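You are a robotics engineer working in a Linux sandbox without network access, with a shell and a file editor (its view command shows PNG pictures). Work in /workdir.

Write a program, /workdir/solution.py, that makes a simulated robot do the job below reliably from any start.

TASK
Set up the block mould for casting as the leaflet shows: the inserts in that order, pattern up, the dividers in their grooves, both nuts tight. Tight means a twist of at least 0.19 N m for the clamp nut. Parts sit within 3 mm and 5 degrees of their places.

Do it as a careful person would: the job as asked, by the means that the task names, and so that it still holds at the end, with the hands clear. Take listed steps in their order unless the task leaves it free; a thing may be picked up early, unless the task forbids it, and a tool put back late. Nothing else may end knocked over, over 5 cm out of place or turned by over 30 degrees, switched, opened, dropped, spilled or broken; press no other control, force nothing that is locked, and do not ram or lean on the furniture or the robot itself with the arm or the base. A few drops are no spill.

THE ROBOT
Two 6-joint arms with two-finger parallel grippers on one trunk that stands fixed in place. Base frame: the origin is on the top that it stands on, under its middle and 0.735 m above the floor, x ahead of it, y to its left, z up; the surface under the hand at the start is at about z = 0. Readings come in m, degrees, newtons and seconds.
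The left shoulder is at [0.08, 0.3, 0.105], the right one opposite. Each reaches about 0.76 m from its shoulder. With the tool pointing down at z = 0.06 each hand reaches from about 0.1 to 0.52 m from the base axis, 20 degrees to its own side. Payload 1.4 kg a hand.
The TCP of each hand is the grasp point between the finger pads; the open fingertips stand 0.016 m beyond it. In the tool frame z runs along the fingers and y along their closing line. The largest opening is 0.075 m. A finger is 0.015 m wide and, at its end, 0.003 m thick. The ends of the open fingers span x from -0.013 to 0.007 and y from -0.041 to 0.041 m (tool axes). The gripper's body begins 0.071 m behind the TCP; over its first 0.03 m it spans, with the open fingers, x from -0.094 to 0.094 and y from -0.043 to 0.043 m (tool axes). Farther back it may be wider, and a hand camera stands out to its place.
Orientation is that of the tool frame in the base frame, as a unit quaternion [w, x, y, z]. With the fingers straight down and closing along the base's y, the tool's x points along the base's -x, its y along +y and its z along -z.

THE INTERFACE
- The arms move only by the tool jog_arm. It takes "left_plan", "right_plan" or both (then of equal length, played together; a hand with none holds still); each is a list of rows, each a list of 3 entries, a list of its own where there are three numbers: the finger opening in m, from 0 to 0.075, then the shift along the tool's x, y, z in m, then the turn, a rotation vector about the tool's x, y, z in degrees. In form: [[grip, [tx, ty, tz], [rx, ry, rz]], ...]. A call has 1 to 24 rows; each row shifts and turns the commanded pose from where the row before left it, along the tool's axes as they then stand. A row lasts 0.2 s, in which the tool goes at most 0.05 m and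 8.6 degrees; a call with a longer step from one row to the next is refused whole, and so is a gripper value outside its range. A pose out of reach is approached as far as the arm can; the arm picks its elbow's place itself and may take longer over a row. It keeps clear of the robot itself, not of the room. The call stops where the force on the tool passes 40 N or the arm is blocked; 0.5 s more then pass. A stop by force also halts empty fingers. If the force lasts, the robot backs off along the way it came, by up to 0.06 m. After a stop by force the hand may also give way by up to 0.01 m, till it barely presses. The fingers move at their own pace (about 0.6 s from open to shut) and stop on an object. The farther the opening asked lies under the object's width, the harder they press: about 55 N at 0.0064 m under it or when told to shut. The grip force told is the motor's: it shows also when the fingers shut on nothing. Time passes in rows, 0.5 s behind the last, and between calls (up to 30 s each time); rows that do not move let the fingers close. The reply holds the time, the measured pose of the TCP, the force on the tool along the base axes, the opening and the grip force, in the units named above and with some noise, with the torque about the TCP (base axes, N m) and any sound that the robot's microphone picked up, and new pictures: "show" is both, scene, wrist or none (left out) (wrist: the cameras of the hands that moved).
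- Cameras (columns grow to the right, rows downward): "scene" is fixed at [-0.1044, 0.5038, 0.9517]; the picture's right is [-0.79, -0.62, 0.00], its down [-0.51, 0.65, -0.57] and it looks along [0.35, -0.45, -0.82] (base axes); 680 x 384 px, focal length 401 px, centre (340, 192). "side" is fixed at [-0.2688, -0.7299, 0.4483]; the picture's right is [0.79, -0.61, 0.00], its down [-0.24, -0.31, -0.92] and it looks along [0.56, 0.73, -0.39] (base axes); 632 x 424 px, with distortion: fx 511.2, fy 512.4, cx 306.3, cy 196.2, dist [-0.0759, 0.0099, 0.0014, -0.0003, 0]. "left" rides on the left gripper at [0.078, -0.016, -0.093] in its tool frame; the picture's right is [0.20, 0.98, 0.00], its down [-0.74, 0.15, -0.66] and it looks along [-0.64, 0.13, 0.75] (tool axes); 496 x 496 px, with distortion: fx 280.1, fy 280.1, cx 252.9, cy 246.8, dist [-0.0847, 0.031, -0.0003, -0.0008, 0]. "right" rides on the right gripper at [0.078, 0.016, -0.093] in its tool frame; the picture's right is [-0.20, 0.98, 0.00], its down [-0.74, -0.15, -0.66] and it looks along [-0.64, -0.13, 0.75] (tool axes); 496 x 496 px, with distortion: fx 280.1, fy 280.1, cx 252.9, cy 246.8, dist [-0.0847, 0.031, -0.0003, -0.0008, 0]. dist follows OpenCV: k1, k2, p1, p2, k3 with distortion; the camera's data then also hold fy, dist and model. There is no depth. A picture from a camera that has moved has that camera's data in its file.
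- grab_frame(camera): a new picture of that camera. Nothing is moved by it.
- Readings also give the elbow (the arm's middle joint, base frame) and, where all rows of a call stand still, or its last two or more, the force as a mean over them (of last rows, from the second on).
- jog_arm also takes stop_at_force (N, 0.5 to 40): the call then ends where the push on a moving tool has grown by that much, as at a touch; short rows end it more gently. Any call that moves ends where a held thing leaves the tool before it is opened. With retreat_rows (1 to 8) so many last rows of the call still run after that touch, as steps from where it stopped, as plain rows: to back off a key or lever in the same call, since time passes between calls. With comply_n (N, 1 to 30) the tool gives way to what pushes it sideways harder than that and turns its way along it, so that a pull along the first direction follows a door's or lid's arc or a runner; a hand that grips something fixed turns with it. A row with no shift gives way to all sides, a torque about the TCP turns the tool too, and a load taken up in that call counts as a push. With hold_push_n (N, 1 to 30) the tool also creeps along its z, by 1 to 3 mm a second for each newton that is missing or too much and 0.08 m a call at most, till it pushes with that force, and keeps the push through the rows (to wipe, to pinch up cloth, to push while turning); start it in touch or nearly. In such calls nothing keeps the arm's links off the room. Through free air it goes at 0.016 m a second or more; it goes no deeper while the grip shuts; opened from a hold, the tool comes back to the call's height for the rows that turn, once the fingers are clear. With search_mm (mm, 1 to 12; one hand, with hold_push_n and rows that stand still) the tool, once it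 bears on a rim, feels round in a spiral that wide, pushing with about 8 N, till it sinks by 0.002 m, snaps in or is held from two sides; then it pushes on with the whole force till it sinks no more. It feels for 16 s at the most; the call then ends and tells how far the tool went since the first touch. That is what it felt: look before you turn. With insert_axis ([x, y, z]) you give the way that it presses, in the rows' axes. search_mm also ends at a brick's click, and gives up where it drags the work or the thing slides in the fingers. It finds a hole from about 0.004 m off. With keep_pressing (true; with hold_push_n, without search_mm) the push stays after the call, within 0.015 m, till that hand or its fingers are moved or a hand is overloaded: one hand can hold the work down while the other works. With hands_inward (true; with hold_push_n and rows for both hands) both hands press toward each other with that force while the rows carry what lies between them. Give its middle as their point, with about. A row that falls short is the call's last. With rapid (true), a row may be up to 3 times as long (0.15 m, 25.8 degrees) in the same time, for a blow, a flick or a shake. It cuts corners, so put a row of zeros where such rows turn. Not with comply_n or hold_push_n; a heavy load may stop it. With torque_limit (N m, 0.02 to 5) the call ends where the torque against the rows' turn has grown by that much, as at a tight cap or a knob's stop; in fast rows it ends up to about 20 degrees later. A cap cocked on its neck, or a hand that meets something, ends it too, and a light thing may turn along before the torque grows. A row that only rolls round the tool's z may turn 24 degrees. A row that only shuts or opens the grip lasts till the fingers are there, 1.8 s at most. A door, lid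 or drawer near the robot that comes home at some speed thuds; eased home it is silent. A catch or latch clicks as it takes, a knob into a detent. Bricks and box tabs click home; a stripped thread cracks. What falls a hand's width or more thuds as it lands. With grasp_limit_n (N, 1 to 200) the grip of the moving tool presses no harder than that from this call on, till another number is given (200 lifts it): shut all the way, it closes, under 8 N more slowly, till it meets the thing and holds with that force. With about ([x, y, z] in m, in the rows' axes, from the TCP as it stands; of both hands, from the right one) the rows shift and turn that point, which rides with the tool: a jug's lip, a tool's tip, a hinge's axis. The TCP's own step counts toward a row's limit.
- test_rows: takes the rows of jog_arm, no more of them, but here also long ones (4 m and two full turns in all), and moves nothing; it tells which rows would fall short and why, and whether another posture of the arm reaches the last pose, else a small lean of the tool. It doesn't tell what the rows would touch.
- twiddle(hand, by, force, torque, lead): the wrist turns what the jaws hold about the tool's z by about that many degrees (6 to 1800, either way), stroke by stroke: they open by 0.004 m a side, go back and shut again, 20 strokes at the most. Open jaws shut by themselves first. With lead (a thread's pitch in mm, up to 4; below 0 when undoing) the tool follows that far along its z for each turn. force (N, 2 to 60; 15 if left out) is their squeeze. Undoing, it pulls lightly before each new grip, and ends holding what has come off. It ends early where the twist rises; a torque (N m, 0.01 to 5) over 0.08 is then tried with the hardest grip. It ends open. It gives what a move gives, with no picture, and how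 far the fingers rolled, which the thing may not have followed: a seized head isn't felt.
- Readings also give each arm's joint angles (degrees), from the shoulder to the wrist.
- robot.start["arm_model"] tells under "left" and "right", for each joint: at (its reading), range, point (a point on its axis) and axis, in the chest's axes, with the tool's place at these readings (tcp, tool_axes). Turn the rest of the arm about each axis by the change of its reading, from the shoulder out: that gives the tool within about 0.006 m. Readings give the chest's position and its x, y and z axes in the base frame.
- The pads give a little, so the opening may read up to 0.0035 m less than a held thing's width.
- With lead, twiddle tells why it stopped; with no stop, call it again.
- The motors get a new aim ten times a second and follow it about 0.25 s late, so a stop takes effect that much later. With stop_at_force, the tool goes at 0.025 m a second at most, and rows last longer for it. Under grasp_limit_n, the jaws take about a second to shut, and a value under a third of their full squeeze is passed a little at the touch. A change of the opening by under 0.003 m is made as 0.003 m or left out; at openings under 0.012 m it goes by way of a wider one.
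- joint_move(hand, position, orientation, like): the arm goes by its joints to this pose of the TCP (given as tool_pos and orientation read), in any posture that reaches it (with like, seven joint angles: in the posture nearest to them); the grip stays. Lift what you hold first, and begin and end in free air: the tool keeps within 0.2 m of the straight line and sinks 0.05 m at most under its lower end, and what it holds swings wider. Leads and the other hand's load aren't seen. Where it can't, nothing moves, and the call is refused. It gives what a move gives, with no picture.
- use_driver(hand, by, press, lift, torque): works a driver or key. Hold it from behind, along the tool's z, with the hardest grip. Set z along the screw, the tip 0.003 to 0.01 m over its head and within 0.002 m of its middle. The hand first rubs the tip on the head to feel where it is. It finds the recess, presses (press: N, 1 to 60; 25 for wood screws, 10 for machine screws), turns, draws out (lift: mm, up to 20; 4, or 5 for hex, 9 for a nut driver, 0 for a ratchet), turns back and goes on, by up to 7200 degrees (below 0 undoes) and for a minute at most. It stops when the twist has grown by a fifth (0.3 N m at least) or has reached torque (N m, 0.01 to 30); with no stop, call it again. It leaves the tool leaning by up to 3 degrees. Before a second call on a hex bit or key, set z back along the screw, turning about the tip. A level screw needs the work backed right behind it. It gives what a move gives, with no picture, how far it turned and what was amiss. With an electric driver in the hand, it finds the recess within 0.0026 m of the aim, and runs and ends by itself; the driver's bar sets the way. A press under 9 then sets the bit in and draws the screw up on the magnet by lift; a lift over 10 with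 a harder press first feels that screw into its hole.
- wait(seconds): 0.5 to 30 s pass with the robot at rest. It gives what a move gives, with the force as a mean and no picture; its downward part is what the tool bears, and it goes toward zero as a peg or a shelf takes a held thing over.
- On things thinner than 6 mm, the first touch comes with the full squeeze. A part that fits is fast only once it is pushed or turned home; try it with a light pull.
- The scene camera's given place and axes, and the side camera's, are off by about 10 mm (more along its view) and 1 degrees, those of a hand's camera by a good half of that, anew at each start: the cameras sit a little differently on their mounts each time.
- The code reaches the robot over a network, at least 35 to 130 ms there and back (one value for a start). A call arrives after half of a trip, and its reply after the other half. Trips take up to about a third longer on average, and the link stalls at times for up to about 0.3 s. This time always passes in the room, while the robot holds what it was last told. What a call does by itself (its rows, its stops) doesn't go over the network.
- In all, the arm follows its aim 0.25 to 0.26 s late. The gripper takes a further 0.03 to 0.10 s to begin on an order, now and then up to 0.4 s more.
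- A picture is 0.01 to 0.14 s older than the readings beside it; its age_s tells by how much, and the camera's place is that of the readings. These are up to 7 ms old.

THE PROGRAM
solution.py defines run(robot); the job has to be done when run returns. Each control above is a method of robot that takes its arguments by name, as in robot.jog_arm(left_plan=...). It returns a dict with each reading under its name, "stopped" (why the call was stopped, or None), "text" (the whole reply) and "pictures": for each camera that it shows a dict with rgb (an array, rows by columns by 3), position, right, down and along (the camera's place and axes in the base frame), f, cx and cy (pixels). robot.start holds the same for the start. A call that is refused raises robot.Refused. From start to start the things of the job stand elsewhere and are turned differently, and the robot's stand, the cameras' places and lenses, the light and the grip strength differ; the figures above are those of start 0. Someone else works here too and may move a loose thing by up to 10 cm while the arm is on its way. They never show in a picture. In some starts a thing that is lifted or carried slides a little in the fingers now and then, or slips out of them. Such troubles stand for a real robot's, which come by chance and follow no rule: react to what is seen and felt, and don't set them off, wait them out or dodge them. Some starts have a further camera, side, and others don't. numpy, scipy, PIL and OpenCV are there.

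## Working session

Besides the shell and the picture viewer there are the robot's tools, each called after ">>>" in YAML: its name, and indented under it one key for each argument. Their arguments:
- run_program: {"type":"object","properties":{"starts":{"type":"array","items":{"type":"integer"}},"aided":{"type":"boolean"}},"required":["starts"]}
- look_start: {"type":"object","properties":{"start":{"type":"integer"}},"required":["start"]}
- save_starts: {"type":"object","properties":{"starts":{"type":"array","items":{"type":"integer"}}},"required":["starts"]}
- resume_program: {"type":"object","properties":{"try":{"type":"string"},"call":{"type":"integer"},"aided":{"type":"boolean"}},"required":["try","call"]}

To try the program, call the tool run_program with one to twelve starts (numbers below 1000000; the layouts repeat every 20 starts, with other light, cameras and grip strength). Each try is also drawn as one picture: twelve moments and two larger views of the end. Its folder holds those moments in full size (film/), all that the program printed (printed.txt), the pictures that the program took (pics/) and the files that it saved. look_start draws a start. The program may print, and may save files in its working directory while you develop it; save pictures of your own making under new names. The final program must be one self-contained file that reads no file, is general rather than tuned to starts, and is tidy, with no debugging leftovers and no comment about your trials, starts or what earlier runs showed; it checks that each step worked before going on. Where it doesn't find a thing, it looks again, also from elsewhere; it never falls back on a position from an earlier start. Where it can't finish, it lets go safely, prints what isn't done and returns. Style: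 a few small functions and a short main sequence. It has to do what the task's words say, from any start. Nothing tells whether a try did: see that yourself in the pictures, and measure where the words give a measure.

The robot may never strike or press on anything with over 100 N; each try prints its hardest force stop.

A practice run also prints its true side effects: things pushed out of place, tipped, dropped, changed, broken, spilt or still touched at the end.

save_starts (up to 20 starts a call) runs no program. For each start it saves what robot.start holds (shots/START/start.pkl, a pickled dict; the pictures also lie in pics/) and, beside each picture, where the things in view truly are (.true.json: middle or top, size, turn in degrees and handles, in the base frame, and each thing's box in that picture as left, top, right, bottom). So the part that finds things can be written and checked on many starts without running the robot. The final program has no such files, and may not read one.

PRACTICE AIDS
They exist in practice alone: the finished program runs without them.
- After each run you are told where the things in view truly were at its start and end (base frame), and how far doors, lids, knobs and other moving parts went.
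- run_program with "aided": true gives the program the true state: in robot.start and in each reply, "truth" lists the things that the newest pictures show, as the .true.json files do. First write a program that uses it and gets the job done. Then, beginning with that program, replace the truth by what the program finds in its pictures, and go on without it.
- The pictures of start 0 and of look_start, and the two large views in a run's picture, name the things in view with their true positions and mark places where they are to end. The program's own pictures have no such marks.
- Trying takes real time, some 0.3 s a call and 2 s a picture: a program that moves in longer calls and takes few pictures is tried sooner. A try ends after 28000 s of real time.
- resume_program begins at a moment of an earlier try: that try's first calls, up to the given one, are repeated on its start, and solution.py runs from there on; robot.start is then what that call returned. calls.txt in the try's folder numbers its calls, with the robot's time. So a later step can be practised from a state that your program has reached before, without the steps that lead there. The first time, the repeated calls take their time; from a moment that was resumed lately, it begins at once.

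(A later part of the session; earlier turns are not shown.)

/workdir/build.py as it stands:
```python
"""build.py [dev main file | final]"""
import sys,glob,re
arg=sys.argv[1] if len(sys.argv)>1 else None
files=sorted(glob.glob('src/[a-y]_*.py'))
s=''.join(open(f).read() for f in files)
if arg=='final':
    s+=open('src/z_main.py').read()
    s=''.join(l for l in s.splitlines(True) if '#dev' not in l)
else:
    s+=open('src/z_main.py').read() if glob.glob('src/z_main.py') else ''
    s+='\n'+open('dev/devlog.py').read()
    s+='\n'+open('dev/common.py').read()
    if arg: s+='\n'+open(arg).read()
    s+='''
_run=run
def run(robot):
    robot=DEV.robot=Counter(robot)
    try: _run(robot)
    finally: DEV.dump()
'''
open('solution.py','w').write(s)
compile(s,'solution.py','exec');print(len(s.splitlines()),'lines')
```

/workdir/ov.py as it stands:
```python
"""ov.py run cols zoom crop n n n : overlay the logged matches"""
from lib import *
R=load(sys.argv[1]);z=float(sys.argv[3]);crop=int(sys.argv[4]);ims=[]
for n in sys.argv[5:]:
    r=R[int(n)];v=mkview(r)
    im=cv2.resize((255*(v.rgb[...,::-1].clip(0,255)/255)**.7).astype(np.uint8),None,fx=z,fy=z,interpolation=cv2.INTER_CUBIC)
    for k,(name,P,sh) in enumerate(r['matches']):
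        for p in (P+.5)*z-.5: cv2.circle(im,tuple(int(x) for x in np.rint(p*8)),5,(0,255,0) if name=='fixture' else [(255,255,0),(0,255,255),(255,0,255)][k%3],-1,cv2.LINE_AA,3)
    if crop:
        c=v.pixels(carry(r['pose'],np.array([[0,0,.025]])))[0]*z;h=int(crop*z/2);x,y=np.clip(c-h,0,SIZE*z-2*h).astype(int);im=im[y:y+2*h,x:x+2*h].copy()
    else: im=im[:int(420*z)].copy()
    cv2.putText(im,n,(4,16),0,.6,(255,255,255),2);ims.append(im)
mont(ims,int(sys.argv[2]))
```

```bash
cd /workdir; git add -A src dev build.py lib.py ov.py 2>/dev/null; git commit -qm "state" ; wc -l src/*.py dev/*.py; cat src/a_core.py src/b_shapes.py src/c_links.py src/c_parts.py
```

```text
   72 src/a_core.py
   96 src/b_shapes.py
   34 src/c_links.py
  121 src/c_parts.py
  225 src/d_view.py
  156 src/e_arm.py
  129 src/f_cell.py
   41 src/g_plan.py
   53 src/h_act.py
   36 dev/base.py
   26 dev/common.py
   44 dev/devlog.py
   21 dev/e1.py
   47 dev/e2.py
   33 dev/e3.py
   42 dev/e4.py
   31 dev/kin.py
   18 dev/m1.py
   35 dev/s1.py
 1260 total
"""Sets up the block mould: inserts, rails, dividers, clamp bars, nuts.

The hand cameras measure every part by matching the edges of its model to the picture.
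Lengths are in metres, angles in degrees, poses are 4 x 4 matrices in the base frame.
"""
import itertools

import cv2
import numpy as np
from numpy.linalg import inv, norm
from scipy import ndimage
from scipy.optimize import least_squares
from scipy.spatial import ConvexHull, cKDTree
from scipy.spatial.transform import Rotation

MM = 0.001
UP = np.array([0.0, 0.0, 1.0])


class Trouble(Exception):
    """A step did not work out."""


# ---------------------------------------------------------------- poses

def shift(x=0.0, y=0.0, z=0.0):
    x, y, z = np.broadcast_arrays(x, y, z)
    pose = np.tile(np.eye(4), x.shape + (1, 1))
    pose[..., :3, 3] = np.stack([x, y, z], -1)
    return pose


def turn(axis, degrees):
    angle = np.radians(degrees)
    i, j = {"x": (1, 2), "y": (2, 0), "z": (0, 1)}[axis]
    pose = np.tile(np.eye(4), np.shape(angle) + (1, 1))
    pose[..., i, i] = pose[..., j, j] = np.cos(angle)
    pose[..., j, i], pose[..., i, j] = np.sin(angle), -np.sin(angle)
    return pose


def from_step(step):
    """The pose for a shift and a rotation vector."""
    pose = shift(*step[..., :3].T)
    pose[..., :3, :3] = Rotation.from_rotvec(step[..., 3:], degrees=True).as_matrix()
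    return pose


def to_step(pose):
    return np.concatenate([pose[..., :3, 3], Rotation.from_matrix(pose[..., :3, :3]).as_rotvec(degrees=True)], -1)


def carry(pose, points):
    return points @ np.swapaxes(pose[..., :3, :3], -1, -2) + pose[..., None, :3, 3]


def place_of(pose):
    return shift(*pose[:3, 3])


def tilt_of(pose):
    return np.degrees(np.arccos(np.clip(pose[..., 2, 2], -1, 1)))


def hand_down(yaw, pitch):
    """Fingers down, the camera behind them as seen along yaw, the tips swung ahead by pitch."""
    return turn("z", yaw) @ turn("y", 180.0 - np.asarray(pitch))


def spread(x, y, z, about_x, about_y, about_z):
    """Standard deviations of a pose, given in millimetres and degrees."""
    return np.array([x * MM, y * MM, z * MM, about_x, about_y, about_z])


# ---------------------------------------------------------------- shapes (built from millimetres)

class Shape:
    """Convex solids for sight lines and clearance, and the lines that show in a picture."""

    def __init__(self, planes=(), dots=(), edges=(), drums=()):
        self.planes = np.reshape(planes, (-1, 14, 4))
        self.dots = np.reshape(dots, (-1, 3))
        self.edges = np.reshape(edges, (-1, 2, 3))
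        self.drums = np.reshape(drums, (-1, 3, 3))

    def __add__(self, other):
        return Shape(*map(np.concatenate, zip(vars(self).values(), vars(other).values())))

    def at(self, pose):
        drums = np.concatenate([carry(pose, self.drums[:, :2]), self.drums[:, 2:]], 1)
        return Shape(self.planes @ inv(pose), carry(pose, self.dots), carry(pose, self.edges), drums)

    def bare(self):
        return Shape(self.planes, self.dots)

    def near(self, point, reach):
        heights = self.planes[..., :3] @ point + self.planes[..., 3]
        return Shape(self.planes[heights.max(-1) < reach], self.dots[norm(self.dots - point, axis=1) < reach])

    def lines_from(self, eye):
        """The short pieces of all edges and of the drums' outlines."""
        lines = [self.edges]
        for bottom, top, (radius, _, _) in self.drums:
            axis = (top - bottom) / norm(top - bottom)
            side = np.cross(axis, eye - bottom)
            sine = min(radius / norm(side), 1.0)
            side /= norm(side)
            for sign in (-1, 1):
                out = radius * (sign * side * np.sqrt(1 - sine ** 2) + np.cross(side, axis) * sine)
                lines.append(pieces(bottom + out, top + out, 2 * MM))
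        return np.concatenate(lines)

    def distance(self, points):
        """How far points lie outside the solids (negative: inside)."""
        heights = points @ self.planes[..., :3].reshape(-1, 3).T + self.planes[..., 3].ravel()
        return heights.reshape(points.shape[:-1] + (-1, 14)).max(-1).min(-1, initial=1.0)

    def hides(self, eye, points, margin):
        """Which points lie behind the solids, these grown by the margin."""
        start = self.planes[..., :3] @ eye + self.planes[..., 3] - margin
        rate = np.einsum("nc,mkc->nmk", points - eye, self.planes[..., :3])
        crossing = -start / np.where(rate == 0, 1e-12, rate)
        enter = np.where(rate < 0, crossing, 0.0).max(-1)
        leave = np.where(rate >= 0, crossing, 1.0).min(-1)
        return (np.maximum(enter, 0.0) < np.minimum(leave, 1.0)).any(-1)


def pieces(start, end, length):
    points = np.linspace(start, end, max(2, int(norm(end - start) / length)) + 1)
    return np.stack([points[:-1], points[1:]], 1)


def line(*corners, length=3):
    corners = np.array(corners, float) * MM
    return Shape(edges=np.concatenate([pieces(a, b, length * MM) for a, b in zip(corners, corners[1:])]))


def rectangle(xs, ys, z, length=3):
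    return line(*[(xs[i], ys[j], z) for i, j in ((0, 0), (1, 0), (1, 1), (0, 1), (0, 0))], length=length)


def circle(x, y, z, radius):
    angles = np.linspace(0, 2 * np.pi, int(2 * radius) + 7)
    points = np.c_[x + radius * np.cos(angles), y + radius * np.sin(angles), np.full(len(angles), z)] * MM
    return Shape(edges=np.stack([points[:-1], points[1:]], 1))


def solid(corners, spacing=8):
    """The convex hull of the corners, with dots along its ridges."""
    hull = ConvexHull(np.array(corners, float) * MM)
    planes = np.unique(hull.equations.round(7) + 0.0, axis=0)
    if len(planes) > 14: raise ValueError(len(planes))  #dev
    touching = np.abs(hull.points @ planes[:, :3].T + planes[:, 3]) < 1e-6
    ridges = [pieces(hull.points[i], hull.points[j], spacing * MM) for i, j in itertools.combinations(hull.vertices, 2)
              if (touching[i] & touching[j]).sum() > 1]
    return Shape(np.resize(planes, (14, 4)), np.unique(np.concatenate(ridges).reshape(-1, 3).round(6), axis=0))


def box(xs, ys, zs, length=3):
    uprights = [line((x, y, zs[0]), (x, y, zs[1]), length=length) for x in xs for y in ys]
    rims = [rectangle(xs, ys, z, length) for z in zs]
    return sum(uprights + rims, solid(list(itertools.product(xs, ys, zs)), 3 * length))


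def drum(x, y, zs, radius, sides=12):
    angles = np.arange(sides) * 2 * np.pi / sides
    body = solid([(x + radius * np.cos(a), y + radius * np.sin(a), z) for a in angles for z in zs])
    return body + Shape(drums=np.array([(x, y, zs[0]), (x, y, zs[1]), (radius, 0, 0)]) * MM)


# ---------------------------------------------------------------- the arm's geometry

SHOULDER_OUT, SHOULDER_UP = 0.02, 0.105
UPPER_ARM, FOREARM, FOREARM_BEND, WRIST_LINK = 0.264, 0.25225, 13.76, 0.074
WRIST_TO_TOOL = shift(0.044, 0.0, 0.1663)


def link_poses(joints, foot):
    """Shoulder, elbow, wrist and tool for joint angles (swing, three bends, lean, roll)."""
    swing, lift, bend, pitch, lean, roll = np.moveaxis(joints, -1, 0)
    shoulder = shift(*foot, SHOULDER_UP) @ turn("z", swing) @ shift(SHOULDER_OUT) @ turn("y", lift)
    elbow = shoulder @ shift(z=UPPER_ARM) @ turn("y", bend - FOREARM_BEND)
    wrist = elbow @ shift(z=FOREARM) @ turn("y", pitch + FOREARM_BEND) @ shift(z=WRIST_LINK)
    return shoulder, elbow, wrist, wrist @ turn("x", lean) @ turn("z", roll) @ WRIST_TO_TOOL


def joints_for(tool, foot):
    """The joint angles for tool poses; NaN where the arm is too short."""
    wrist = tool @ inv(WRIST_TO_TOOL)
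    x, y, z = np.moveaxis(wrist[..., :3, 3] - [*foot, SHOULDER_UP], -1, 0)
    swing = np.degrees(np.arctan2(y, x))
    axes = turn("z", -swing) @ wrist
    total = np.arctan2(axes[..., 0, 2], axes[..., 2, 2]) % (2 * np.pi)
    out = np.hypot(x, y) - SHOULDER_OUT - WRIST_LINK * np.sin(total)
    z = z - WRIST_LINK * np.cos(total)
    with np.errstate(invalid="ignore"):
        knee = np.arccos((out ** 2 + z ** 2 - UPPER_ARM ** 2 - FOREARM ** 2) / (2 * UPPER_ARM * FOREARM))
    lift = np.arctan2(out, z) - np.arctan2(FOREARM * np.sin(knee), UPPER_ARM + FOREARM * np.cos(knee))
    bend = knee + np.radians(FOREARM_BEND)
    lean = -np.arcsin(np.clip(axes[..., 1, 2], -1, 1))
    roll = np.arctan2(axes[..., 1, 0], axes[..., 1, 1])
    return np.degrees(np.stack([np.radians(swing), lift, bend, total - lift - bend, lean, roll], -1))


# ---------------------------------------------------------------- the mould's parts and the hand

POST_X, POST_Y, STUD_TOP = 38, 101, 60
POCKETS_Y, GROOVES_Y, RACK_Y = (56, 0, -56), (84, 28, -28, -84), (-215, -260, -305, -350)
PLATE_TOP, BOARD_TOP = 21 * MM, 9 * MM


def plate_shape():
    shape = box((-70, 70), (-125, 125), (-12, 0), 5) + line((-54, -125, 0), (-54, 125, 0), length=5)
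    for y in POCKETS_Y:
        shape += rectangle((-25, 25), (y - 25, y + 25), 0, 4)
    for x, y in itertools.product((-POST_X, POST_X), (-POST_Y, 0, POST_Y)):
        shape += drum(x, y, (0, 49 if y else STUD_TOP - 1), 3, 6)
    return shape


def insert_shape():
    return box((-24.5, 24.5), (-24.5, 24.5), (0, 17.8), 2)


def rail_shape():
    """The holes lie on the y axis; the grooves open toward -x."""
    outline = [(9, 113), (-13, 113)]
    for y in GROOVES_Y:
        outline += [(-13, y + 3.5), (-7.5, y + 3.5), (-7.5, y - 3.5), (-13, y - 3.5)]
    outline += [(-13, -113), (9, -113), (9, 113)]
    shape = box((-13, 9), (-113, 113), (0, 40)).bare()
    for z in (0, 40):
        shape += line(*[(x, y, z) for x, y in outline])
        shape += sum((circle(0, y, z, 3.7) for y in (-POST_Y, 0, POST_Y)), Shape())
    return sum((line((x, y, 0), (x, y, 40), length=4) for x, y in outline[1:] if x != -7.5), shape)


def bar_shape():
    holes = [circle(0, y, z, 3.7) for y in (-POST_Y, 0, POST_Y) for z in (0, 8)]
    return sum(holes, box((-12, 12), (-113, 113), (0, 8)))


def divider_shape():
    return box((-30, 30), (-3, 3), (0, 40), 2)


def nut_shape():
    rims = [circle(0, 0, z, radius) for z, radius in ((0, 8), (5, 13.5), (16, 13.5), (0, 3), (16, 3))]
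    return sum(rims, drum(0, 0, (0, 5), 8) + drum(0, 0, (5, 16), 13.5))


def finger_shape():
    """The finger on the +y side, its pad at y = 0."""
    levels = [(16, -6, 2.7), (-11, -31, 7.4), (-43, -62, 21), (-71, -94, 27)]
    corners = [[(x, y, z) for x in (4.5, far) for y in (0, thick)] for z, far, thick in levels]
    outline = line((4.5, 0, 16), (4.5, 2.7, 16), (4.5, 7.4, -10.8), (4.5, 17.9, -36), length=1.5)
    outline += line((-6, 0, 16), (-8.8, 0, 13), (-16.5, 0, 5), (-35.3, 1.1, -16), length=1.5)
    return outline + solid(sum(corners[:2], []), 5) + solid(sum(corners[1:], []), 10)


def board_shape():
    """The work board round the plate, with the dividers' rack and the battens for the bars."""
    rack = [box((-95, -45), (y + side - 3, y + side + 3), (-12, 0), 4) for y in RACK_Y for side in (-7, 7)]
    battens = [box((25, 135), (y - 5, y + 5), (-12, -4), 5) for y in (-370, -230)]
    return sum((part.bare() for part in rack + battens), box((-160, 200), (-450, 450), (-21, -12), 10))


PLATE, BOARD, FINGER = plate_shape(), board_shape(), finger_shape()
MIRROR = np.diag([1.0, -1.0, 1.0, 1.0])
PALM = box((-94, 12), (-65, 65), (-110, -60), 8).bare()
WRIST = box((-80, -8), (-36, 36), (-200, -110), 10).bare()
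CAMERA_BODY = box((-20, 20), (-20, 20), (-25, 2), 5).bare()


def hand_shape(opening):
    finger = FINGER.at(shift(y=opening / 2))
    return PALM + finger + finger.at(MIRROR)


def grasps(spots, yaws, depth, pitches=(-30, -20, -10, 0, 7, 14, 21, 28, 35, 42)):
    """Hand poses in a part's frame with the fingertips down to a height, and what speaks against each."""
    table = np.array([(*spot, yaw, pitch) for spot in spots for yaw in yaws for pitch in pitches], float)
    x, y, yaw, pitch = table.T
    tips = shift(x * MM, y * MM, (depth + 5 * np.abs(np.sin(np.radians(pitch)))) * MM)
    return tips @ hand_down(yaw, pitch) @ shift(0.75 * MM, 0, -16 * MM), np.hypot(x, y) / 30 + ((pitch - 3) / 20) ** 2


class Kind:
    """A sort of loose part: its shape and colours, how it can lie, how it is held and how far it sinks in."""

    def __init__(self, name, shape, colours, rests, twins, holds, width, sink):
        self.name, self.shape, self.colours, self.twins = name, shape, colours, np.array(twins)
        (self.grasps, self.awkward), self.width, self.sink = holds, width * MM, sink * MM
        self.middle = shift(*(shape.dots.min(0) + shape.dots.max(0)) / 2)
        self.length = np.ptp(shape.dots, axis=0).max()
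        self.rests = [self.on_floor(rest @ inv(self.middle)) for rest in rests]

    def on_floor(self, pose):
        return shift(z=-carry(pose, self.shape.dots)[:, 2].min()) @ pose


# Colours are polygons over log(red / green) and log(blue / green).
PINK = [(0.3, 0.3), (0.85, 0.3), (0.85, -0.05), (0.7, -0.25), (0.3, -0.03)]
GREEN = [(-1.2, -0.15), (-0.2, -0.15), (-0.12, -1.6), (-1.2, -1.6)]
BLUE = [(-1.2, 0.1), (-0.3, 0.1), (-0.25, 0.8), (-1.2, 0.8)]
BROWN = [(0.37, -0.3), (0.8, -0.4), (1.2, -0.9), (1.2, -1.9), (0.6, -1.9), (0.42, -0.8)]
RED = [(0.75, 0.0), (2.5, 0.2), (2.5, -0.9), (1.3, -0.8), (0.8, -0.3)]
BRASS = [(-0.1, -0.3), (0.06, -0.33), (0.28, -0.68), (0.42, -1.1), (0.55, -1.9), (0.1, -1.9)]
STEEL = [(-0.3, 0.4), (-0.1, 0.4), (0.1, -0.02), (0.06, -0.15), (-0.1, -0.1)]

UPRIGHT, HALF_TURN, QUARTERS, ALL_ROUND = np.eye(4), turn("z", 180), (0, 90, 180, 270), range(0, 360, 15)
ALONG = (-60, -42, -14, 0, 14, 42, 60)
INSERTS = [Kind(name + " insert", insert_shape(), colours, [UPRIGHT], turn("z", QUARTERS),
                grasps([(0, 0)], QUARTERS, 6), width=49, sink=4)
           for name, colours in (("flower", PINK), ("pyramid", GREEN), ("ring", BLUE))]
RAIL = Kind("rail", rail_shape(), BROWN, [UPRIGHT], [UPRIGHT],
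            grasps([(-2, y) for y in ALONG], (90, 270), 21), width=22, sink=STUD_TOP)
DIVIDER = Kind("divider", divider_shape(), None, [UPRIGHT], [UPRIGHT, HALF_TURN],
               grasps([(0, 0)], (0, 180), 27), width=6, sink=40)
BAR = Kind("clamp bar", bar_shape(), RED, [UPRIGHT], [UPRIGHT, HALF_TURN],
           grasps([(0, y) for y in ALONG], (90, 270), 1), width=24, sink=STUD_TOP - 40)
NUT = Kind("nut", nut_shape(), BRASS, turn("y", [0, 44, 90]), turn("z", ALL_ROUND),
           grasps([(0, 0)], ALL_ROUND, 5), width=26.5, sink=STUD_TOP - 48)bash: git: command not found
```

```bash
cd /workdir; cat src/d_view.py
```

```text
# ---------------------------------------------------------------- pictures

SIZE = 544
FAINT_EDGE = 0.025


class View:
    """A hand-camera picture, freed of distortion, with the camera's pose and the hand in front of it."""

    def __init__(self, picture, camera, hand, grey=0.0):
        self.camera, self.hand, self.focal = camera, hand, picture["f"]
        lens = np.array([[picture["f"], 0, picture["cx"]], [0, picture.get("fy", picture["f"]), picture["cy"]], [0, 0, 1]])
        plain = np.array([[self.focal, 0, SIZE / 2], [0, self.focal, SIZE / 2], [0, 0, 1]])
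        source, _ = cv2.initUndistortRectifyMap(lens, np.array(picture.get("dist", np.zeros(5))), None, plain,
                                                (SIZE, SIZE), cv2.CV_32FC2)
        rgb = cv2.remap(np.float32(picture["rgb"]), source, None, cv2.INTER_CUBIC, borderMode=cv2.BORDER_REPLICATE)
        self.rgb = np.maximum(rgb, 0)
        self.inside = np.zeros((SIZE, SIZE), bool)
        self.inside[3:-3, 3:-3] = ((source > 3) & (source < np.array(picture["rgb"].shape[1::-1]) - 4)).all(-1)[3:-3, 3:-3]
        self.tones = np.log(self.rgb + 12)
        levels = np.log(cv2.GaussianBlur(self.rgb, None, 0.9) + 2)
        self.chroma = levels[..., ::2] - levels[..., 1:2] - grey
        self.free = self.inside.copy()
        for planes in hand.planes:
            self.free &= ~self.covered_by(hand.dots[Shape(planes).distance(hand.dots) < 1e-5], 2)
        smooth = cv2.GaussianBlur(self.tones, None, 0.8)
        slope = (cv2.Scharr(smooth, -1, 1, 0) + 1j * cv2.Scharr(smooth, -1, 0, 1)) / 32
        heading = (slope ** 2).mean(-1)
        heading *= self.inside / (cv2.dilate(np.abs(heading), np.ones((3, 3))) + FAINT_EDGE ** 2)
        self.headings = np.dstack([heading.real, heading.imag]).astype(np.float32)

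    @property
    def eye(self):
        return self.camera[:3, 3]

    def move(self, motion):
        self.camera, self.hand = motion @ self.camera, self.hand.at(motion)

    def pixels(self, points):
        local = carry(inv(self.camera), points)
        return local[..., :2] / np.maximum(local[..., 2:], 0.01) * self.focal + SIZE / 2

    def point_at(self, pixel, height):
        """Where the sight line through a pixel comes down to a height."""
        ray = self.camera[:3, :3] @ np.r_[(pixel - SIZE / 2) / self.focal, 1.0]
        return self.eye + ray * (height - self.eye[2]) / min(ray[2], -0.01)

    def covered_by(self, points, grown=0):
        mask = np.zeros((SIZE, SIZE), np.uint8)
        cv2.fillConvexPoly(mask, cv2.convexHull(np.int32(self.pixels(points) * 8)), 1, shift=3)
        return cv2.dilate(mask, np.ones((2 * grown + 1,) * 2)) > 0

    def tint(self, colours):
        """Where the picture has one of the colours."""
        table = cv2.fillPoly(np.zeros((SIZE, SIZE), np.uint8), [np.int32(np.multiply(colours, 100) + SIZE / 2)], 1)
        return np.float32(look_up(table, self.chroma * 100 + SIZE / 2) * (self.rgb.max(-1) > 12) * self.inside)

    def shows(self, points, hiders=Shape()):
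        ahead = (points - self.eye) @ self.camera[:3, 2] > 0.02
        seen = ahead & look_up(self.inside, self.pixels(points))
        seen[seen] = ~(self.hand + hiders).hides(self.eye, points[seen], 0.6 * MM)
        return seen

    def lines(self, shape, hiders=Shape()):
        """The pieces of a shape's edges that this picture can show."""
        lines = shape.lines_from(self.eye)
        lines = lines[self.shows(lines.mean(1), hiders)]
        lines = lines[~shape.hides(self.eye, lines.mean(1), -0.15 * MM)]
        return lines[norm(np.diff(self.pixels(lines), axis=1)[:, 0], axis=1) > 0.8]

    def crossings(self, lines):
        """Middles and normals of line pieces in the picture."""
        ends = self.pixels(lines)
        along = ends[..., 1, :] - ends[..., 0, :]
        return ends.mean(-2), along[..., ::-1] * [1, -1] / (norm(along, axis=-1, keepdims=True) + 1e-9)

    def edges_near(self, middles, normals, reach):
        """Offsets along the normals to the nearest clear edge, and its strength."""
        offsets = np.arange(-reach - 2, reach + 2.1, 0.5)
        across = middles[:, None] + offsets[:, None] * normals[:, None]
        along = (normals[:, ::-1] * [1, -1])[:, None]
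        profile = sum(cv2.remap(self.tones, np.float32(across + k * along), None, cv2.INTER_CUBIC) for k in range(-2, 3))
        slope = norm(ndimage.gaussian_filter1d(profile, 1.5, axis=1, order=1), axis=2) * 2 / 5 / np.sqrt(3)
        before, here, after = slope[:, 2:-4], slope[:, 3:-3], slope[:, 4:-2]
        merit = ((here > before) & (here >= after)) * here / (here + FAINT_EDGE) / (1 + (offsets[3:-3] / reach) ** 2)
        best = np.arange(len(merit)), merit.argmax(1)
        bend = np.minimum(before - 2 * here + after, -1e-9)[best]
        return offsets[3:-3][best[1]] + 0.25 * (before - after)[best] / bend, here[best] * (merit[best] > 0)


def look_up(image, pixels):
    column, row = np.moveaxis(np.clip(np.rint(pixels), 0, SIZE - 1).astype(int), -1, 0)
    return image[row, column]


# ---------------------------------------------------------------- matching a model to a picture

class Match:
    """The motion that brings a shape onto its edges in a picture, within a spread about a pivot."""

    def __init__(self, view, shape, pivot, spread, hiders=Shape(), tint=None):
        self.view, self.pivot, self.spread = view, pivot, spread
        self.step, self.count, self.share, self.doubt = np.zeros(6), 0, 0.0, spread
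        lines = view.lines(shape, hiders)
        if len(lines) >= 12:
            self.search(lines, shape.dots[view.shows(shape.dots, hiders)], tint)
        for reaches in ((2.5, 2.0), (1.5, 1.5, 1.5)):
            lines = carry(inv(self.motion), view.lines(shape.at(self.motion), hiders))
            for reach in reaches if len(lines) >= 12 else ():
                self.refine(lines, reach)

    @property
    def motion(self):
        return self.motions(self.step)

    def motions(self, steps):
        """Steps are counted in standard deviations."""
        return self.pivot @ from_step(steps * self.spread) @ inv(self.pivot)

    def moved(self, steps, lines):
        return carry(self.motions(steps), lines.reshape(-1, 3)).reshape(steps.shape[:-1] + lines.shape)

    def search(self, lines, dots, tint):
        """Draws ever closer crowds of poses round those that lie best on edges and on the part's colour."""
        view, random = self.view, np.random.default_rng(0)
        lines, dots = (x[random.permutation(len(x))[:count]] for x, count in ((lines, 140), (dots, 60)))
        steps = random.normal(size=(1200, 6))
        steps[0] = 0
        tint = None if tint is None else cv2.GaussianBlur(tint, None, 1)
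        for _ in range(9):
            middles, normals = view.crossings(self.moved(steps, lines))
            scatter = np.median(norm(middles[:100].std(0), axis=-1))
            headings = look_up(cv2.GaussianBlur(view.headings, None, np.clip(scatter / 4, 0.7, 3.0)), middles)
            nx, ny = np.moveaxis(normals, -1, 0)
            score = np.maximum(headings[..., 0] * (nx * nx - ny * ny) + headings[..., 1] * 2 * nx * ny, 0).mean(1)
            if tint is not None and len(dots):
                score += 0.5 * look_up(tint, view.pixels(self.moved(steps, dots))).mean(1)
            best = steps[np.argsort(0.002 * (steps ** 2).sum(1) - score)[:20]]
            self.step = best[0]
            if scatter < 1.2:
                break
            noise = random.multivariate_normal(np.zeros(6), np.cov(best.T) + 1e-6 * np.eye(6), 300)
            steps = np.r_[best[random.integers(0, 20, 300) * random.integers(1, 21, 300) // 20] + 0.7 * noise, best]

    def refine(self, lines, reach):
        middles, normals = self.view.crossings(self.moved(self.step + np.r_[[np.zeros(6)], 0.01 * np.eye(6)], lines))
        offsets, strength = self.view.edges_near(middles[0], normals[0], reach)
        rates = ((middles[1:] - middles[0]) * normals[0]).sum(-1).T / 0.01
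        change = np.zeros(6)
        for scale in (reach / 2, reach / 3, reach / 4):
            misses = offsets - rates @ change
            weights = strength ** 2 / (strength ** 2 + FAINT_EDGE ** 2) / (1 + (misses / scale) ** 2)
            stiffness = rates.T * weights @ rates + np.eye(6)
            change = np.linalg.solve(stiffness, rates.T * weights @ offsets - self.step)
        self.step = self.step + change
        found = (np.abs(offsets - rates @ change) < 0.7) & (strength > 0.4 * FAINT_EDGE)
        self.count, self.share = found.sum(), found.mean()
        self.doubt = np.sqrt(np.diag(inv(stiffness))) * self.spread


# ---------------------------------------------------------------- finding loose parts

def floor_under(point, plate):
    x, y, _ = point - plate[:3, 3]
    return BOARD_TOP if abs(x - 0.02) < 0.19 and abs(y) < 0.46 else 0.0


def measure(view, kind, pose, spread, hiders=Shape(), pivot=None):
    """The pose near a guess at which a part best fits the picture, and how well it fits (0 to 1)."""
    tint = view.tint(kind.colours) if kind.colours else None
    pivot = place_of(pose @ kind.middle) if pivot is None else pivot
    match = Match(view, kind.shape.at(pose), pivot, spread, hiders, tint)
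    pose = match.motion @ pose
    DEV.match(view, kind.name, match, kind.shape.at(pose), hiders)  #dev
    if tint is None:
        return pose, match.share
    dots = carry(pose, kind.shape.dots)
    body = view.covered_by(dots) & view.free
    halo = view.covered_by(dots, 5) & view.free
    overlap = tint[body].sum() / (body.sum() + tint[halo & ~body].sum() + 1)
    return pose, np.sqrt(match.share * overlap) * min(1, look_up(view.inside, view.pixels(dots)).mean() / 0.7)


def guesses(view, kind, tint, middle):
    """For each way the part can lie and each quarter turn, the pose that best fills a patch of its colour."""
    random = np.random.default_rng(0)
    soft = np.where(view.free, cv2.GaussianBlur(tint, None, 1.5), np.float32(0.45))
    dots = kind.shape.dots[random.permutation(len(kind.shape.dots))[:60]]
    found = []
    for rest, quarter in itertools.product(kind.rests, (0, 90, 180, 270)):
        best = np.array([[*middle[:2], quarter]])
        for width in (1, 0.4, 0.15):
            tries = np.resize(best, (400, 3)) + width * random.uniform(-1, 1, (400, 3)) * [kind.length / 3, kind.length / 3, 45]
            poses = shift(*tries.T[:2], middle[2]) @ turn("z", tries[:, 2]) @ rest
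            score = look_up(soft, view.pixels(carry(poses, dots))).mean(1)
            best = tries[np.argsort(-score)[:5]]
        found.append((score.max(), poses[score.argmax()]))
    top = max(score for score, _ in found)
    return [pose for score, pose in found if score > max(0.4, top - 0.15)]


def find(view, kind, plate, hiders=Shape()):
    """All parts of a kind that the picture shows, as (pose, fit)."""
    tint, found = view.tint(kind.colours) * view.free, []
    tint[view.covered_by(carry(plate, PLATE.dots[PLATE.dots[:, 2] < MM]), 3)] = 0
    for _ in range(6):
        count, labels, stats, centres = cv2.connectedComponentsWithStats(cv2.morphologyEx(np.uint8(tint), cv2.MORPH_OPEN, np.ones((3, 3))))
        if count < 2:
            break
        patch = 1 + stats[1:, 4].argmax()
        middle = view.point_at(centres[patch], BOARD_TOP + kind.middle[2, 3])
        area = stats[patch, 4] * (norm(middle - view.eye) / view.focal) ** 2
        size = np.sort(np.ptp(kind.shape.dots, axis=0))
        fits = []
        if area > 0.2 * size[0] * size[2] and norm(middle - view.eye) < 0.5 and 0.03 < middle[0] < plate[0, 3] + 0.24:
            middle[2] = floor_under(middle, plate)
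            tilt = 1.5 if kind.length > 0.1 else 9
            fits = [measure(view, kind, pose, spread(3, 3, 3, tilt, tilt, tilt + 1), hiders) for pose in guesses(view, kind, tint, middle)]
        pose, fit = max(fits, key=lambda entry: entry[1], default=(None, 0))
        if fit > 0.45:
            found.append((pose, fit))
        tint[view.covered_by(carry(pose, kind.shape.dots), 3) if fit > 0.45 else labels == patch] = 0
    return found
```

```bash
cd /workdir; cat src/e_arm.py src/f_cell.py
```

```text
# ---------------------------------------------------------------- an arm

WIDE_OPEN = 0.075
LOWEST = np.array([-140, -85, 8, -86, -85, -115])
HIGHEST = np.array([140, 115, 170, 86, 85, 115])
FRICTION = np.array([0.25, 0.7, 0.6, 0.6, 0.4, 0.45])
TREMBLE = np.repeat([1.9, -1.7, 1.5, -1.3, 1.1, -0.9, 0.7, -0.5, 0], 2)[:-1, None] * FRICTION * [1, 1, -1, 1, 1, 1]
FINGERTIP = shift(z=16 * MM)
CALIBRATION_SPREAD = np.r_[[3.0] * 6, spread(0.3, 0.3, 0.3, 0.3, 0.3, 0.3), 15 * MM, 15 * MM, 5 * MM]


def camera_of(picture):
    pose = shift(*picture["position"])
    pose[:3, :3] = Rotation.from_matrix(np.c_[picture["right"], picture["down"], picture["along"]]).as_matrix()
    return pose


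class Arm:
    """Moves one arm, and learns from its camera how far the readings lie from the truth."""

    def __init__(self, robot, side):
        self.robot, self.side = robot, side
        self.outward = 1 if side == "left" else -1
        self.foot = np.add(robot.start["arm_model"][side]["point"][0], robot.start["chest position"])[:2]
        self.errors, self.sightings, self.fix = np.zeros(15), [], np.eye(4)
        self.grip, self.command, self.lag, self.grey = WIDE_OPEN, None, np.zeros(6), np.array([0.03, -0.06])
        self.note(robot.start)
        self.plain_mount = inv(self.reading) @ camera_of(robot.start["pictures"][side])

    def note(self, reply):
        self.reply, self.opening = reply, reply[self.side + "_width"]
        self.reading = shift(*reply[self.side + "_tool_pos"])
        self.reading[:3, :3] = Rotation.from_quat(np.roll(reply[self.side + "_orientation"], -1)).as_matrix()
        angles = np.delete(reply[self.side + "_joint angles"], 2) - [0, 0, 0, 0, 90, 0]
        angles *= [-self.outward, 1, 1, 1, -self.outward, -self.outward]
        finer = joints_for(self.reading, self.foot)
        self.joints = finer if np.abs(finer - angles).max() < 1 else angles

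    def model(self, joints, errors):
        """The true pose of the hand, given the errors of the joints (6), the camera's mount (6) and the foot (3)."""
        return shift(*errors[12:]) @ link_poses(joints + errors[:6], self.foot)[-1]

    def mount_for(self, errors):
        return FINGERTIP @ from_step(errors[6:12]) @ inv(FINGERTIP) @ self.plain_mount

    def pose_at(self, joints):
        return self.fix @ self.model(joints, self.errors)

    @property
    def pose(self):
        return self.pose_at(self.joints)

    def solve(self, poses):
        """The readings at which the hand truly stands at the poses."""
        return joints_for(inv(self.fix @ shift(*self.errors[12:])) @ poses, self.foot) - self.errors[:6]

    def body(self, opening):
        return (hand_shape(opening) + WRIST + CAMERA_BODY.at(self.plain_mount)).bare()

    def margin(self, joints):
        """Degrees to the nearest joint limit; negative out of reach."""
        return np.nan_to_num(np.minimum(joints - LOWEST, HIGHEST - joints).min(-1), nan=-99.0)

    def learn(self, camera):
        """Takes in where the camera truly is now."""
        self.sightings.append((self.joints, camera))
        joints, cameras = map(np.array, zip(*self.sightings[-40:] + self.sightings[:8]))

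        def misses(scaled):
            errors = scaled * CALIBRATION_SPREAD
            apart = to_step(self.mount_for(errors) @ inv(cameras) @ self.model(joints, errors))
            return np.r_[(apart / spread(1.5, 1.5, 1.5, 0.4, 0.4, 0.4)).ravel(), scaled]

        self.errors = least_squares(misses, self.errors / CALIBRATION_SPREAD, loss="soft_l1", f_scale=2).x * CALIBRATION_SPREAD
        self.fix = camera @ inv(self.model(self.joints, self.errors) @ self.mount_for(self.errors))

    def find_mount(self):
        """Tells from the fingers' outline where the camera sits on the hand."""
        view = self.picture()
        fingers, view.hand = Shape(edges=view.hand.edges), Shape()
        match = Match(view, fingers, self.pose @ FINGERTIP, spread(4, 4, 4, 0.6, 0.6, 0.6))
        DEV.log("mount", self.side, match.share, match.step * match.spread * U)  #dev
        if match.share > 0.85:
            self.plain_mount = inv(match.motion @ self.pose) @ view.camera
        return match.share > 0.85

    def picture(self):
        picture = self.robot.grab_frame(camera=self.side)["pictures"][self.side]
        view = View(picture, self.pose @ self.mount_for(self.errors), hand_shape(self.opening).at(self.pose), self.grey)
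        DEV.view(self, view, picture)  #dev
        return view

    def anchor(self):
        """Makes the command known again, after the start or a stop."""
        x, y, z, w = Rotation.from_matrix(self.reading[:3, :3]).as_quat()
        self.command = self.joints
        self.note(self.robot.joint_move(hand=self.side, position=self.reading[:3, 3].tolist(), orientation=[w, x, y, z]))

    def follow(self, path, **options):
        """Commands the joints through a path, a row for each entry or more. True if nothing stopped it."""
        if self.command is None:
            self.anchor()
        points = [self.command]
        for joints in path:
            step = to_step(inv(link_poses(points[-1], self.foot)[-1]) @ link_poses(joints, self.foot)[-1])
            count = max(norm(step[:3]) / 0.035, norm(step[3:]) / 7, np.abs(joints - points[-1]).max() / 7)
            points += list(np.linspace(points[-1], joints, int(count) + 2)[1:])
        poses = link_poses(np.array(points), self.foot)[-1]
        steps = to_step(inv(poses[:-1]) @ poses[1:])
        for first in range(0, len(steps), 24):
            if not self.jog(steps[first:first + 24], **options):
                return False
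        self.command = points[-1]
        return True

    def jog(self, steps, **options):
        rows = [[float(self.grip), step[:3].tolist(), step[3:].tolist()] for step in steps]
        self.note(self.robot.jog_arm(**{self.side + "_plan": rows}, **options))
        self.command = None
        DEV.jog(self, rows, options)  #dev
        return not self.reply["stopped"]

    def set_grip(self, opening, **options):
        self.grip = opening
        self.follow([self.joints if self.command is None else self.command], **options)

    def line_to(self, pose, step=10 * MM):
        """Joint readings along the straight way to a pose."""
        way = to_step(inv(self.pose) @ pose)
        shares = np.linspace(0, 1, int(max(norm(way[:3]) / step, norm(way[3:]) / 5)) + 2)[1:]
        path = self.solve(self.pose @ from_step(shares[:, None] * way))
        if (self.margin(path) < -2).any():
            raise Trouble("a pose is out of reach")
        return path

    def glide(self, pose, step=10 * MM, **options):
        """Goes straight to a pose, leading each joint by its friction."""
        path = self.line_to(pose, step)
        lead = 0.8 * FRICTION * np.clip((path[-1] - self.joints) / 0.3, -1, 1)
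        return self.follow(path + self.lag + lead, **options)

    def miss(self, pose, points):
        """How far points fixed to the hand lie from where they would with the hand at the pose."""
        return norm(carry(pose, points) - carry(self.pose, points), axis=1).max()

    def settle(self, pose, points, tolerance, tries=3):
        """Brings the hand to a near pose with a dying tremble, which takes the friction out of the joints."""
        for _ in range(tries):
            if self.miss(pose, points) < tolerance:
                break
            goal = self.line_to(pose)[-1]
            self.follow(goal + self.lag + TREMBLE)
            self.lag = np.clip(self.lag + 0.7 * (goal - self.joints), -3, 3)
            DEV.log("   settle", round(self.miss(pose, points) * 1e3, 2), to_step(inv(place_of(pose)) @ self.pose @ inv(pose) @ place_of(pose)) * U, "lag", self.lag)  #dev


# ---------------------------------------------------------------- the workplace

class Part:
    def __init__(self, kind, pose, fit=0.0):
        self.kind, self.pose, self.fit, self.placed = kind, pose, fit, False

    @property
    def shape(self):
        return self.kind.shape.at(self.pose)

    @property
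    def middle(self):
        return (self.pose @ self.kind.middle)[:3, 3]


class Cell:
    """The two arms and all that is known of the things before them."""

    def __init__(self, robot):
        self.arms = [Arm(robot, side) for side in ("left", "right")]
        self.plate, self.parts = None, []

    def fixture(self):
        return (PLATE + BOARD).at(self.plate)

    def others(self, without=None):
        return sum((part.shape.bare() for part in self.parts if part is not without), Shape())

    def furniture(self):
        """The table, the robot's mast and feet, and the space behind the board where the leaflet stands."""
        shape = box((-300, 1000), (-900, 1100), (-50, 0), 500).bare() + drum(0, 0, (0, 300), 55).bare()
        for arm in self.arms:
            shape += drum(*arm.foot / MM, (0, 130), 45).bare()
        if self.plate is not None:
            corners = [(x, y, z) for x, z in ((222, -21), (345, 260), (500, 260), (500, -21)) for y in (-310, 230)]
            shape += solid(corners, 100).at(self.plate)
        return shape

    def obstacles(self, without=None):
        known = Shape() if self.plate is None else self.fixture().bare() + self.others(without)
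        return self.furniture() + known

    def look(self, arm, held=None):
        """A picture; where it shows the plate well, the arm learns from it."""
        view = arm.picture()
        if self.plate is None or view.shows(carry(self.plate, PLATE.dots)).mean() < 0.3:
            return view
        sure = len(arm.sightings) >= 3
        pivot, doubt = (arm.pose, spread(3, 3, 3, 1, 1, 1)) if sure else (view.camera, spread(8, 8, 8, 3, 3, 3))
        match = Match(view, self.fixture(), pivot, doubt, self.others())
        DEV.match(view, "fixture", match, self.fixture().at(match.motion), self.others())  #dev
        if match.share > 0.55 and match.count > 80 and match.doubt[:3].max() < 1.5 * MM:
            view.move(inv(match.motion))
            arm.learn(view.camera)
        return view


def gap(shape, poses, obstacles):
    """The least distance between a shape at any of the poses and the obstacles."""
    least = 1.0
    reach = norm(shape.dots, axis=1).max() + 0.03
    for pose in np.reshape(poses, (-1, 4, 4)):
        near = obstacles.near(pose[:3, 3], reach)
        least = min(least, near.distance(carry(pose, shape.dots)).min(), shape.distance(carry(inv(pose), near.dots)).min(initial=1))
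    return least


# ---------------------------------------------------------------- travelling

def raised(arm, joints, body, height):
    """The joints for the hand lifted till all of it is above a height; it leans back where it has to."""
    pose = arm.pose_at(joints)
    swing = place_of(pose) @ turn("z", joints[0])
    leaned = swing @ turn("y", -np.arange(0, 45, 3)) @ inv(swing) @ pose
    rise = np.maximum(height - carry(leaned, body.dots)[..., 2].min(1), 0)
    options = arm.solve(shift(z=rise) @ leaned)
    return next((option for option in options if arm.margin(option) > 0), joints)


def travel(cell, arm, goal, held=None):
    """Moves to the joints, over the things on the board where the direct way is not clear."""
    body = arm.body(max(arm.grip, arm.opening))
    if held:
        body += held.shape.bare().at(inv(arm.pose))
    obstacles, ways = cell.obstacles(held), []
    for height, drawn_in in ((-1, 0), (0.075, 0), (0.1, 0), (0.13, 0), (0.13, 25), (0.2, 25)):
        ends = [raised(arm, joints, body, height) for joints in (arm.joints, goal)]
        middle = np.clip(np.mean(ends, 0) + np.multiply(drawn_in, [0, -1, 0.6, 0, 0, 0]), LOWEST, HIGHEST)
        count = int(np.abs(ends[1] - ends[0]).max() / 5) + 2
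        path = np.r_[np.linspace(ends[0], middle, count), np.linspace(middle, ends[1], count)[1:]]
        ways.append((gap(body, arm.pose_at(path), obstacles), ends, middle))
        if ways[-1][0] > 14 * MM:
            break
    clearance, ends, middle = max(ways, key=lambda way: way[0])
    DEV.log("  travel", arm.side, len(ways), "clear %.0f" % (clearance * 1e3), goal)  #dev
    carried = inv(arm.pose) @ held.pose if held else None
    done = clearance > 2 * MM
    done = done and (np.allclose(ends[0], arm.joints, atol=0.1) or arm.glide(arm.pose_at(ends[0]), 20 * MM))
    done = done and arm.follow([middle + arm.lag, ends[1] + arm.lag])
    done = done and (np.allclose(ends[1], goal, atol=0.1) or arm.glide(arm.pose_at(goal), 15 * MM))
    if held:
        held.pose = arm.pose @ carried
    if not done:
        raise Trouble("the way is not clear")


def around(arm, swing, reach, height, yaw, pitch):
    """A hand pose by its bearing (outward is positive) and distance from the arm's foot."""
    return shift(*arm.foot) @ turn("z", swing * arm.outward) @ shift(reach, 0, height) @ hand_down(yaw * arm.outward, pitch)


def park(cell, arm):
    arm.fix = np.eye(4)
    travel(cell, arm, arm.solve(around(arm, 50, 0.25, 0.2, 0, 15)))


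def viewpoints(cell, arm, point, distance, yaws=(0, 30, -30, 60, -60, 90, -90)):
    """Reachable joints, the best first, from which the camera has a point in the free half of its picture."""
    bearing = np.degrees(np.arctan2(*(point[:2] - arm.foot)[::-1]))
    body, obstacles = arm.body(WIDE_OPEN), cell.obstacles()
    for pitch, ahead in ((5, 22), (15, 22), (25, 25), (35, 28)):
        for yaw in yaws:
            hand = hand_down(bearing + yaw, pitch)
            eye = point - distance * (hand @ turn("y", -ahead))[:3, 2]
            pose = shift(*eye) @ hand @ inv(place_of(arm.plain_mount))
            if arm.margin(arm.solve(pose)) > 0 and gap(body, pose, obstacles) > 20 * MM:
                yield arm.solve(pose)
```

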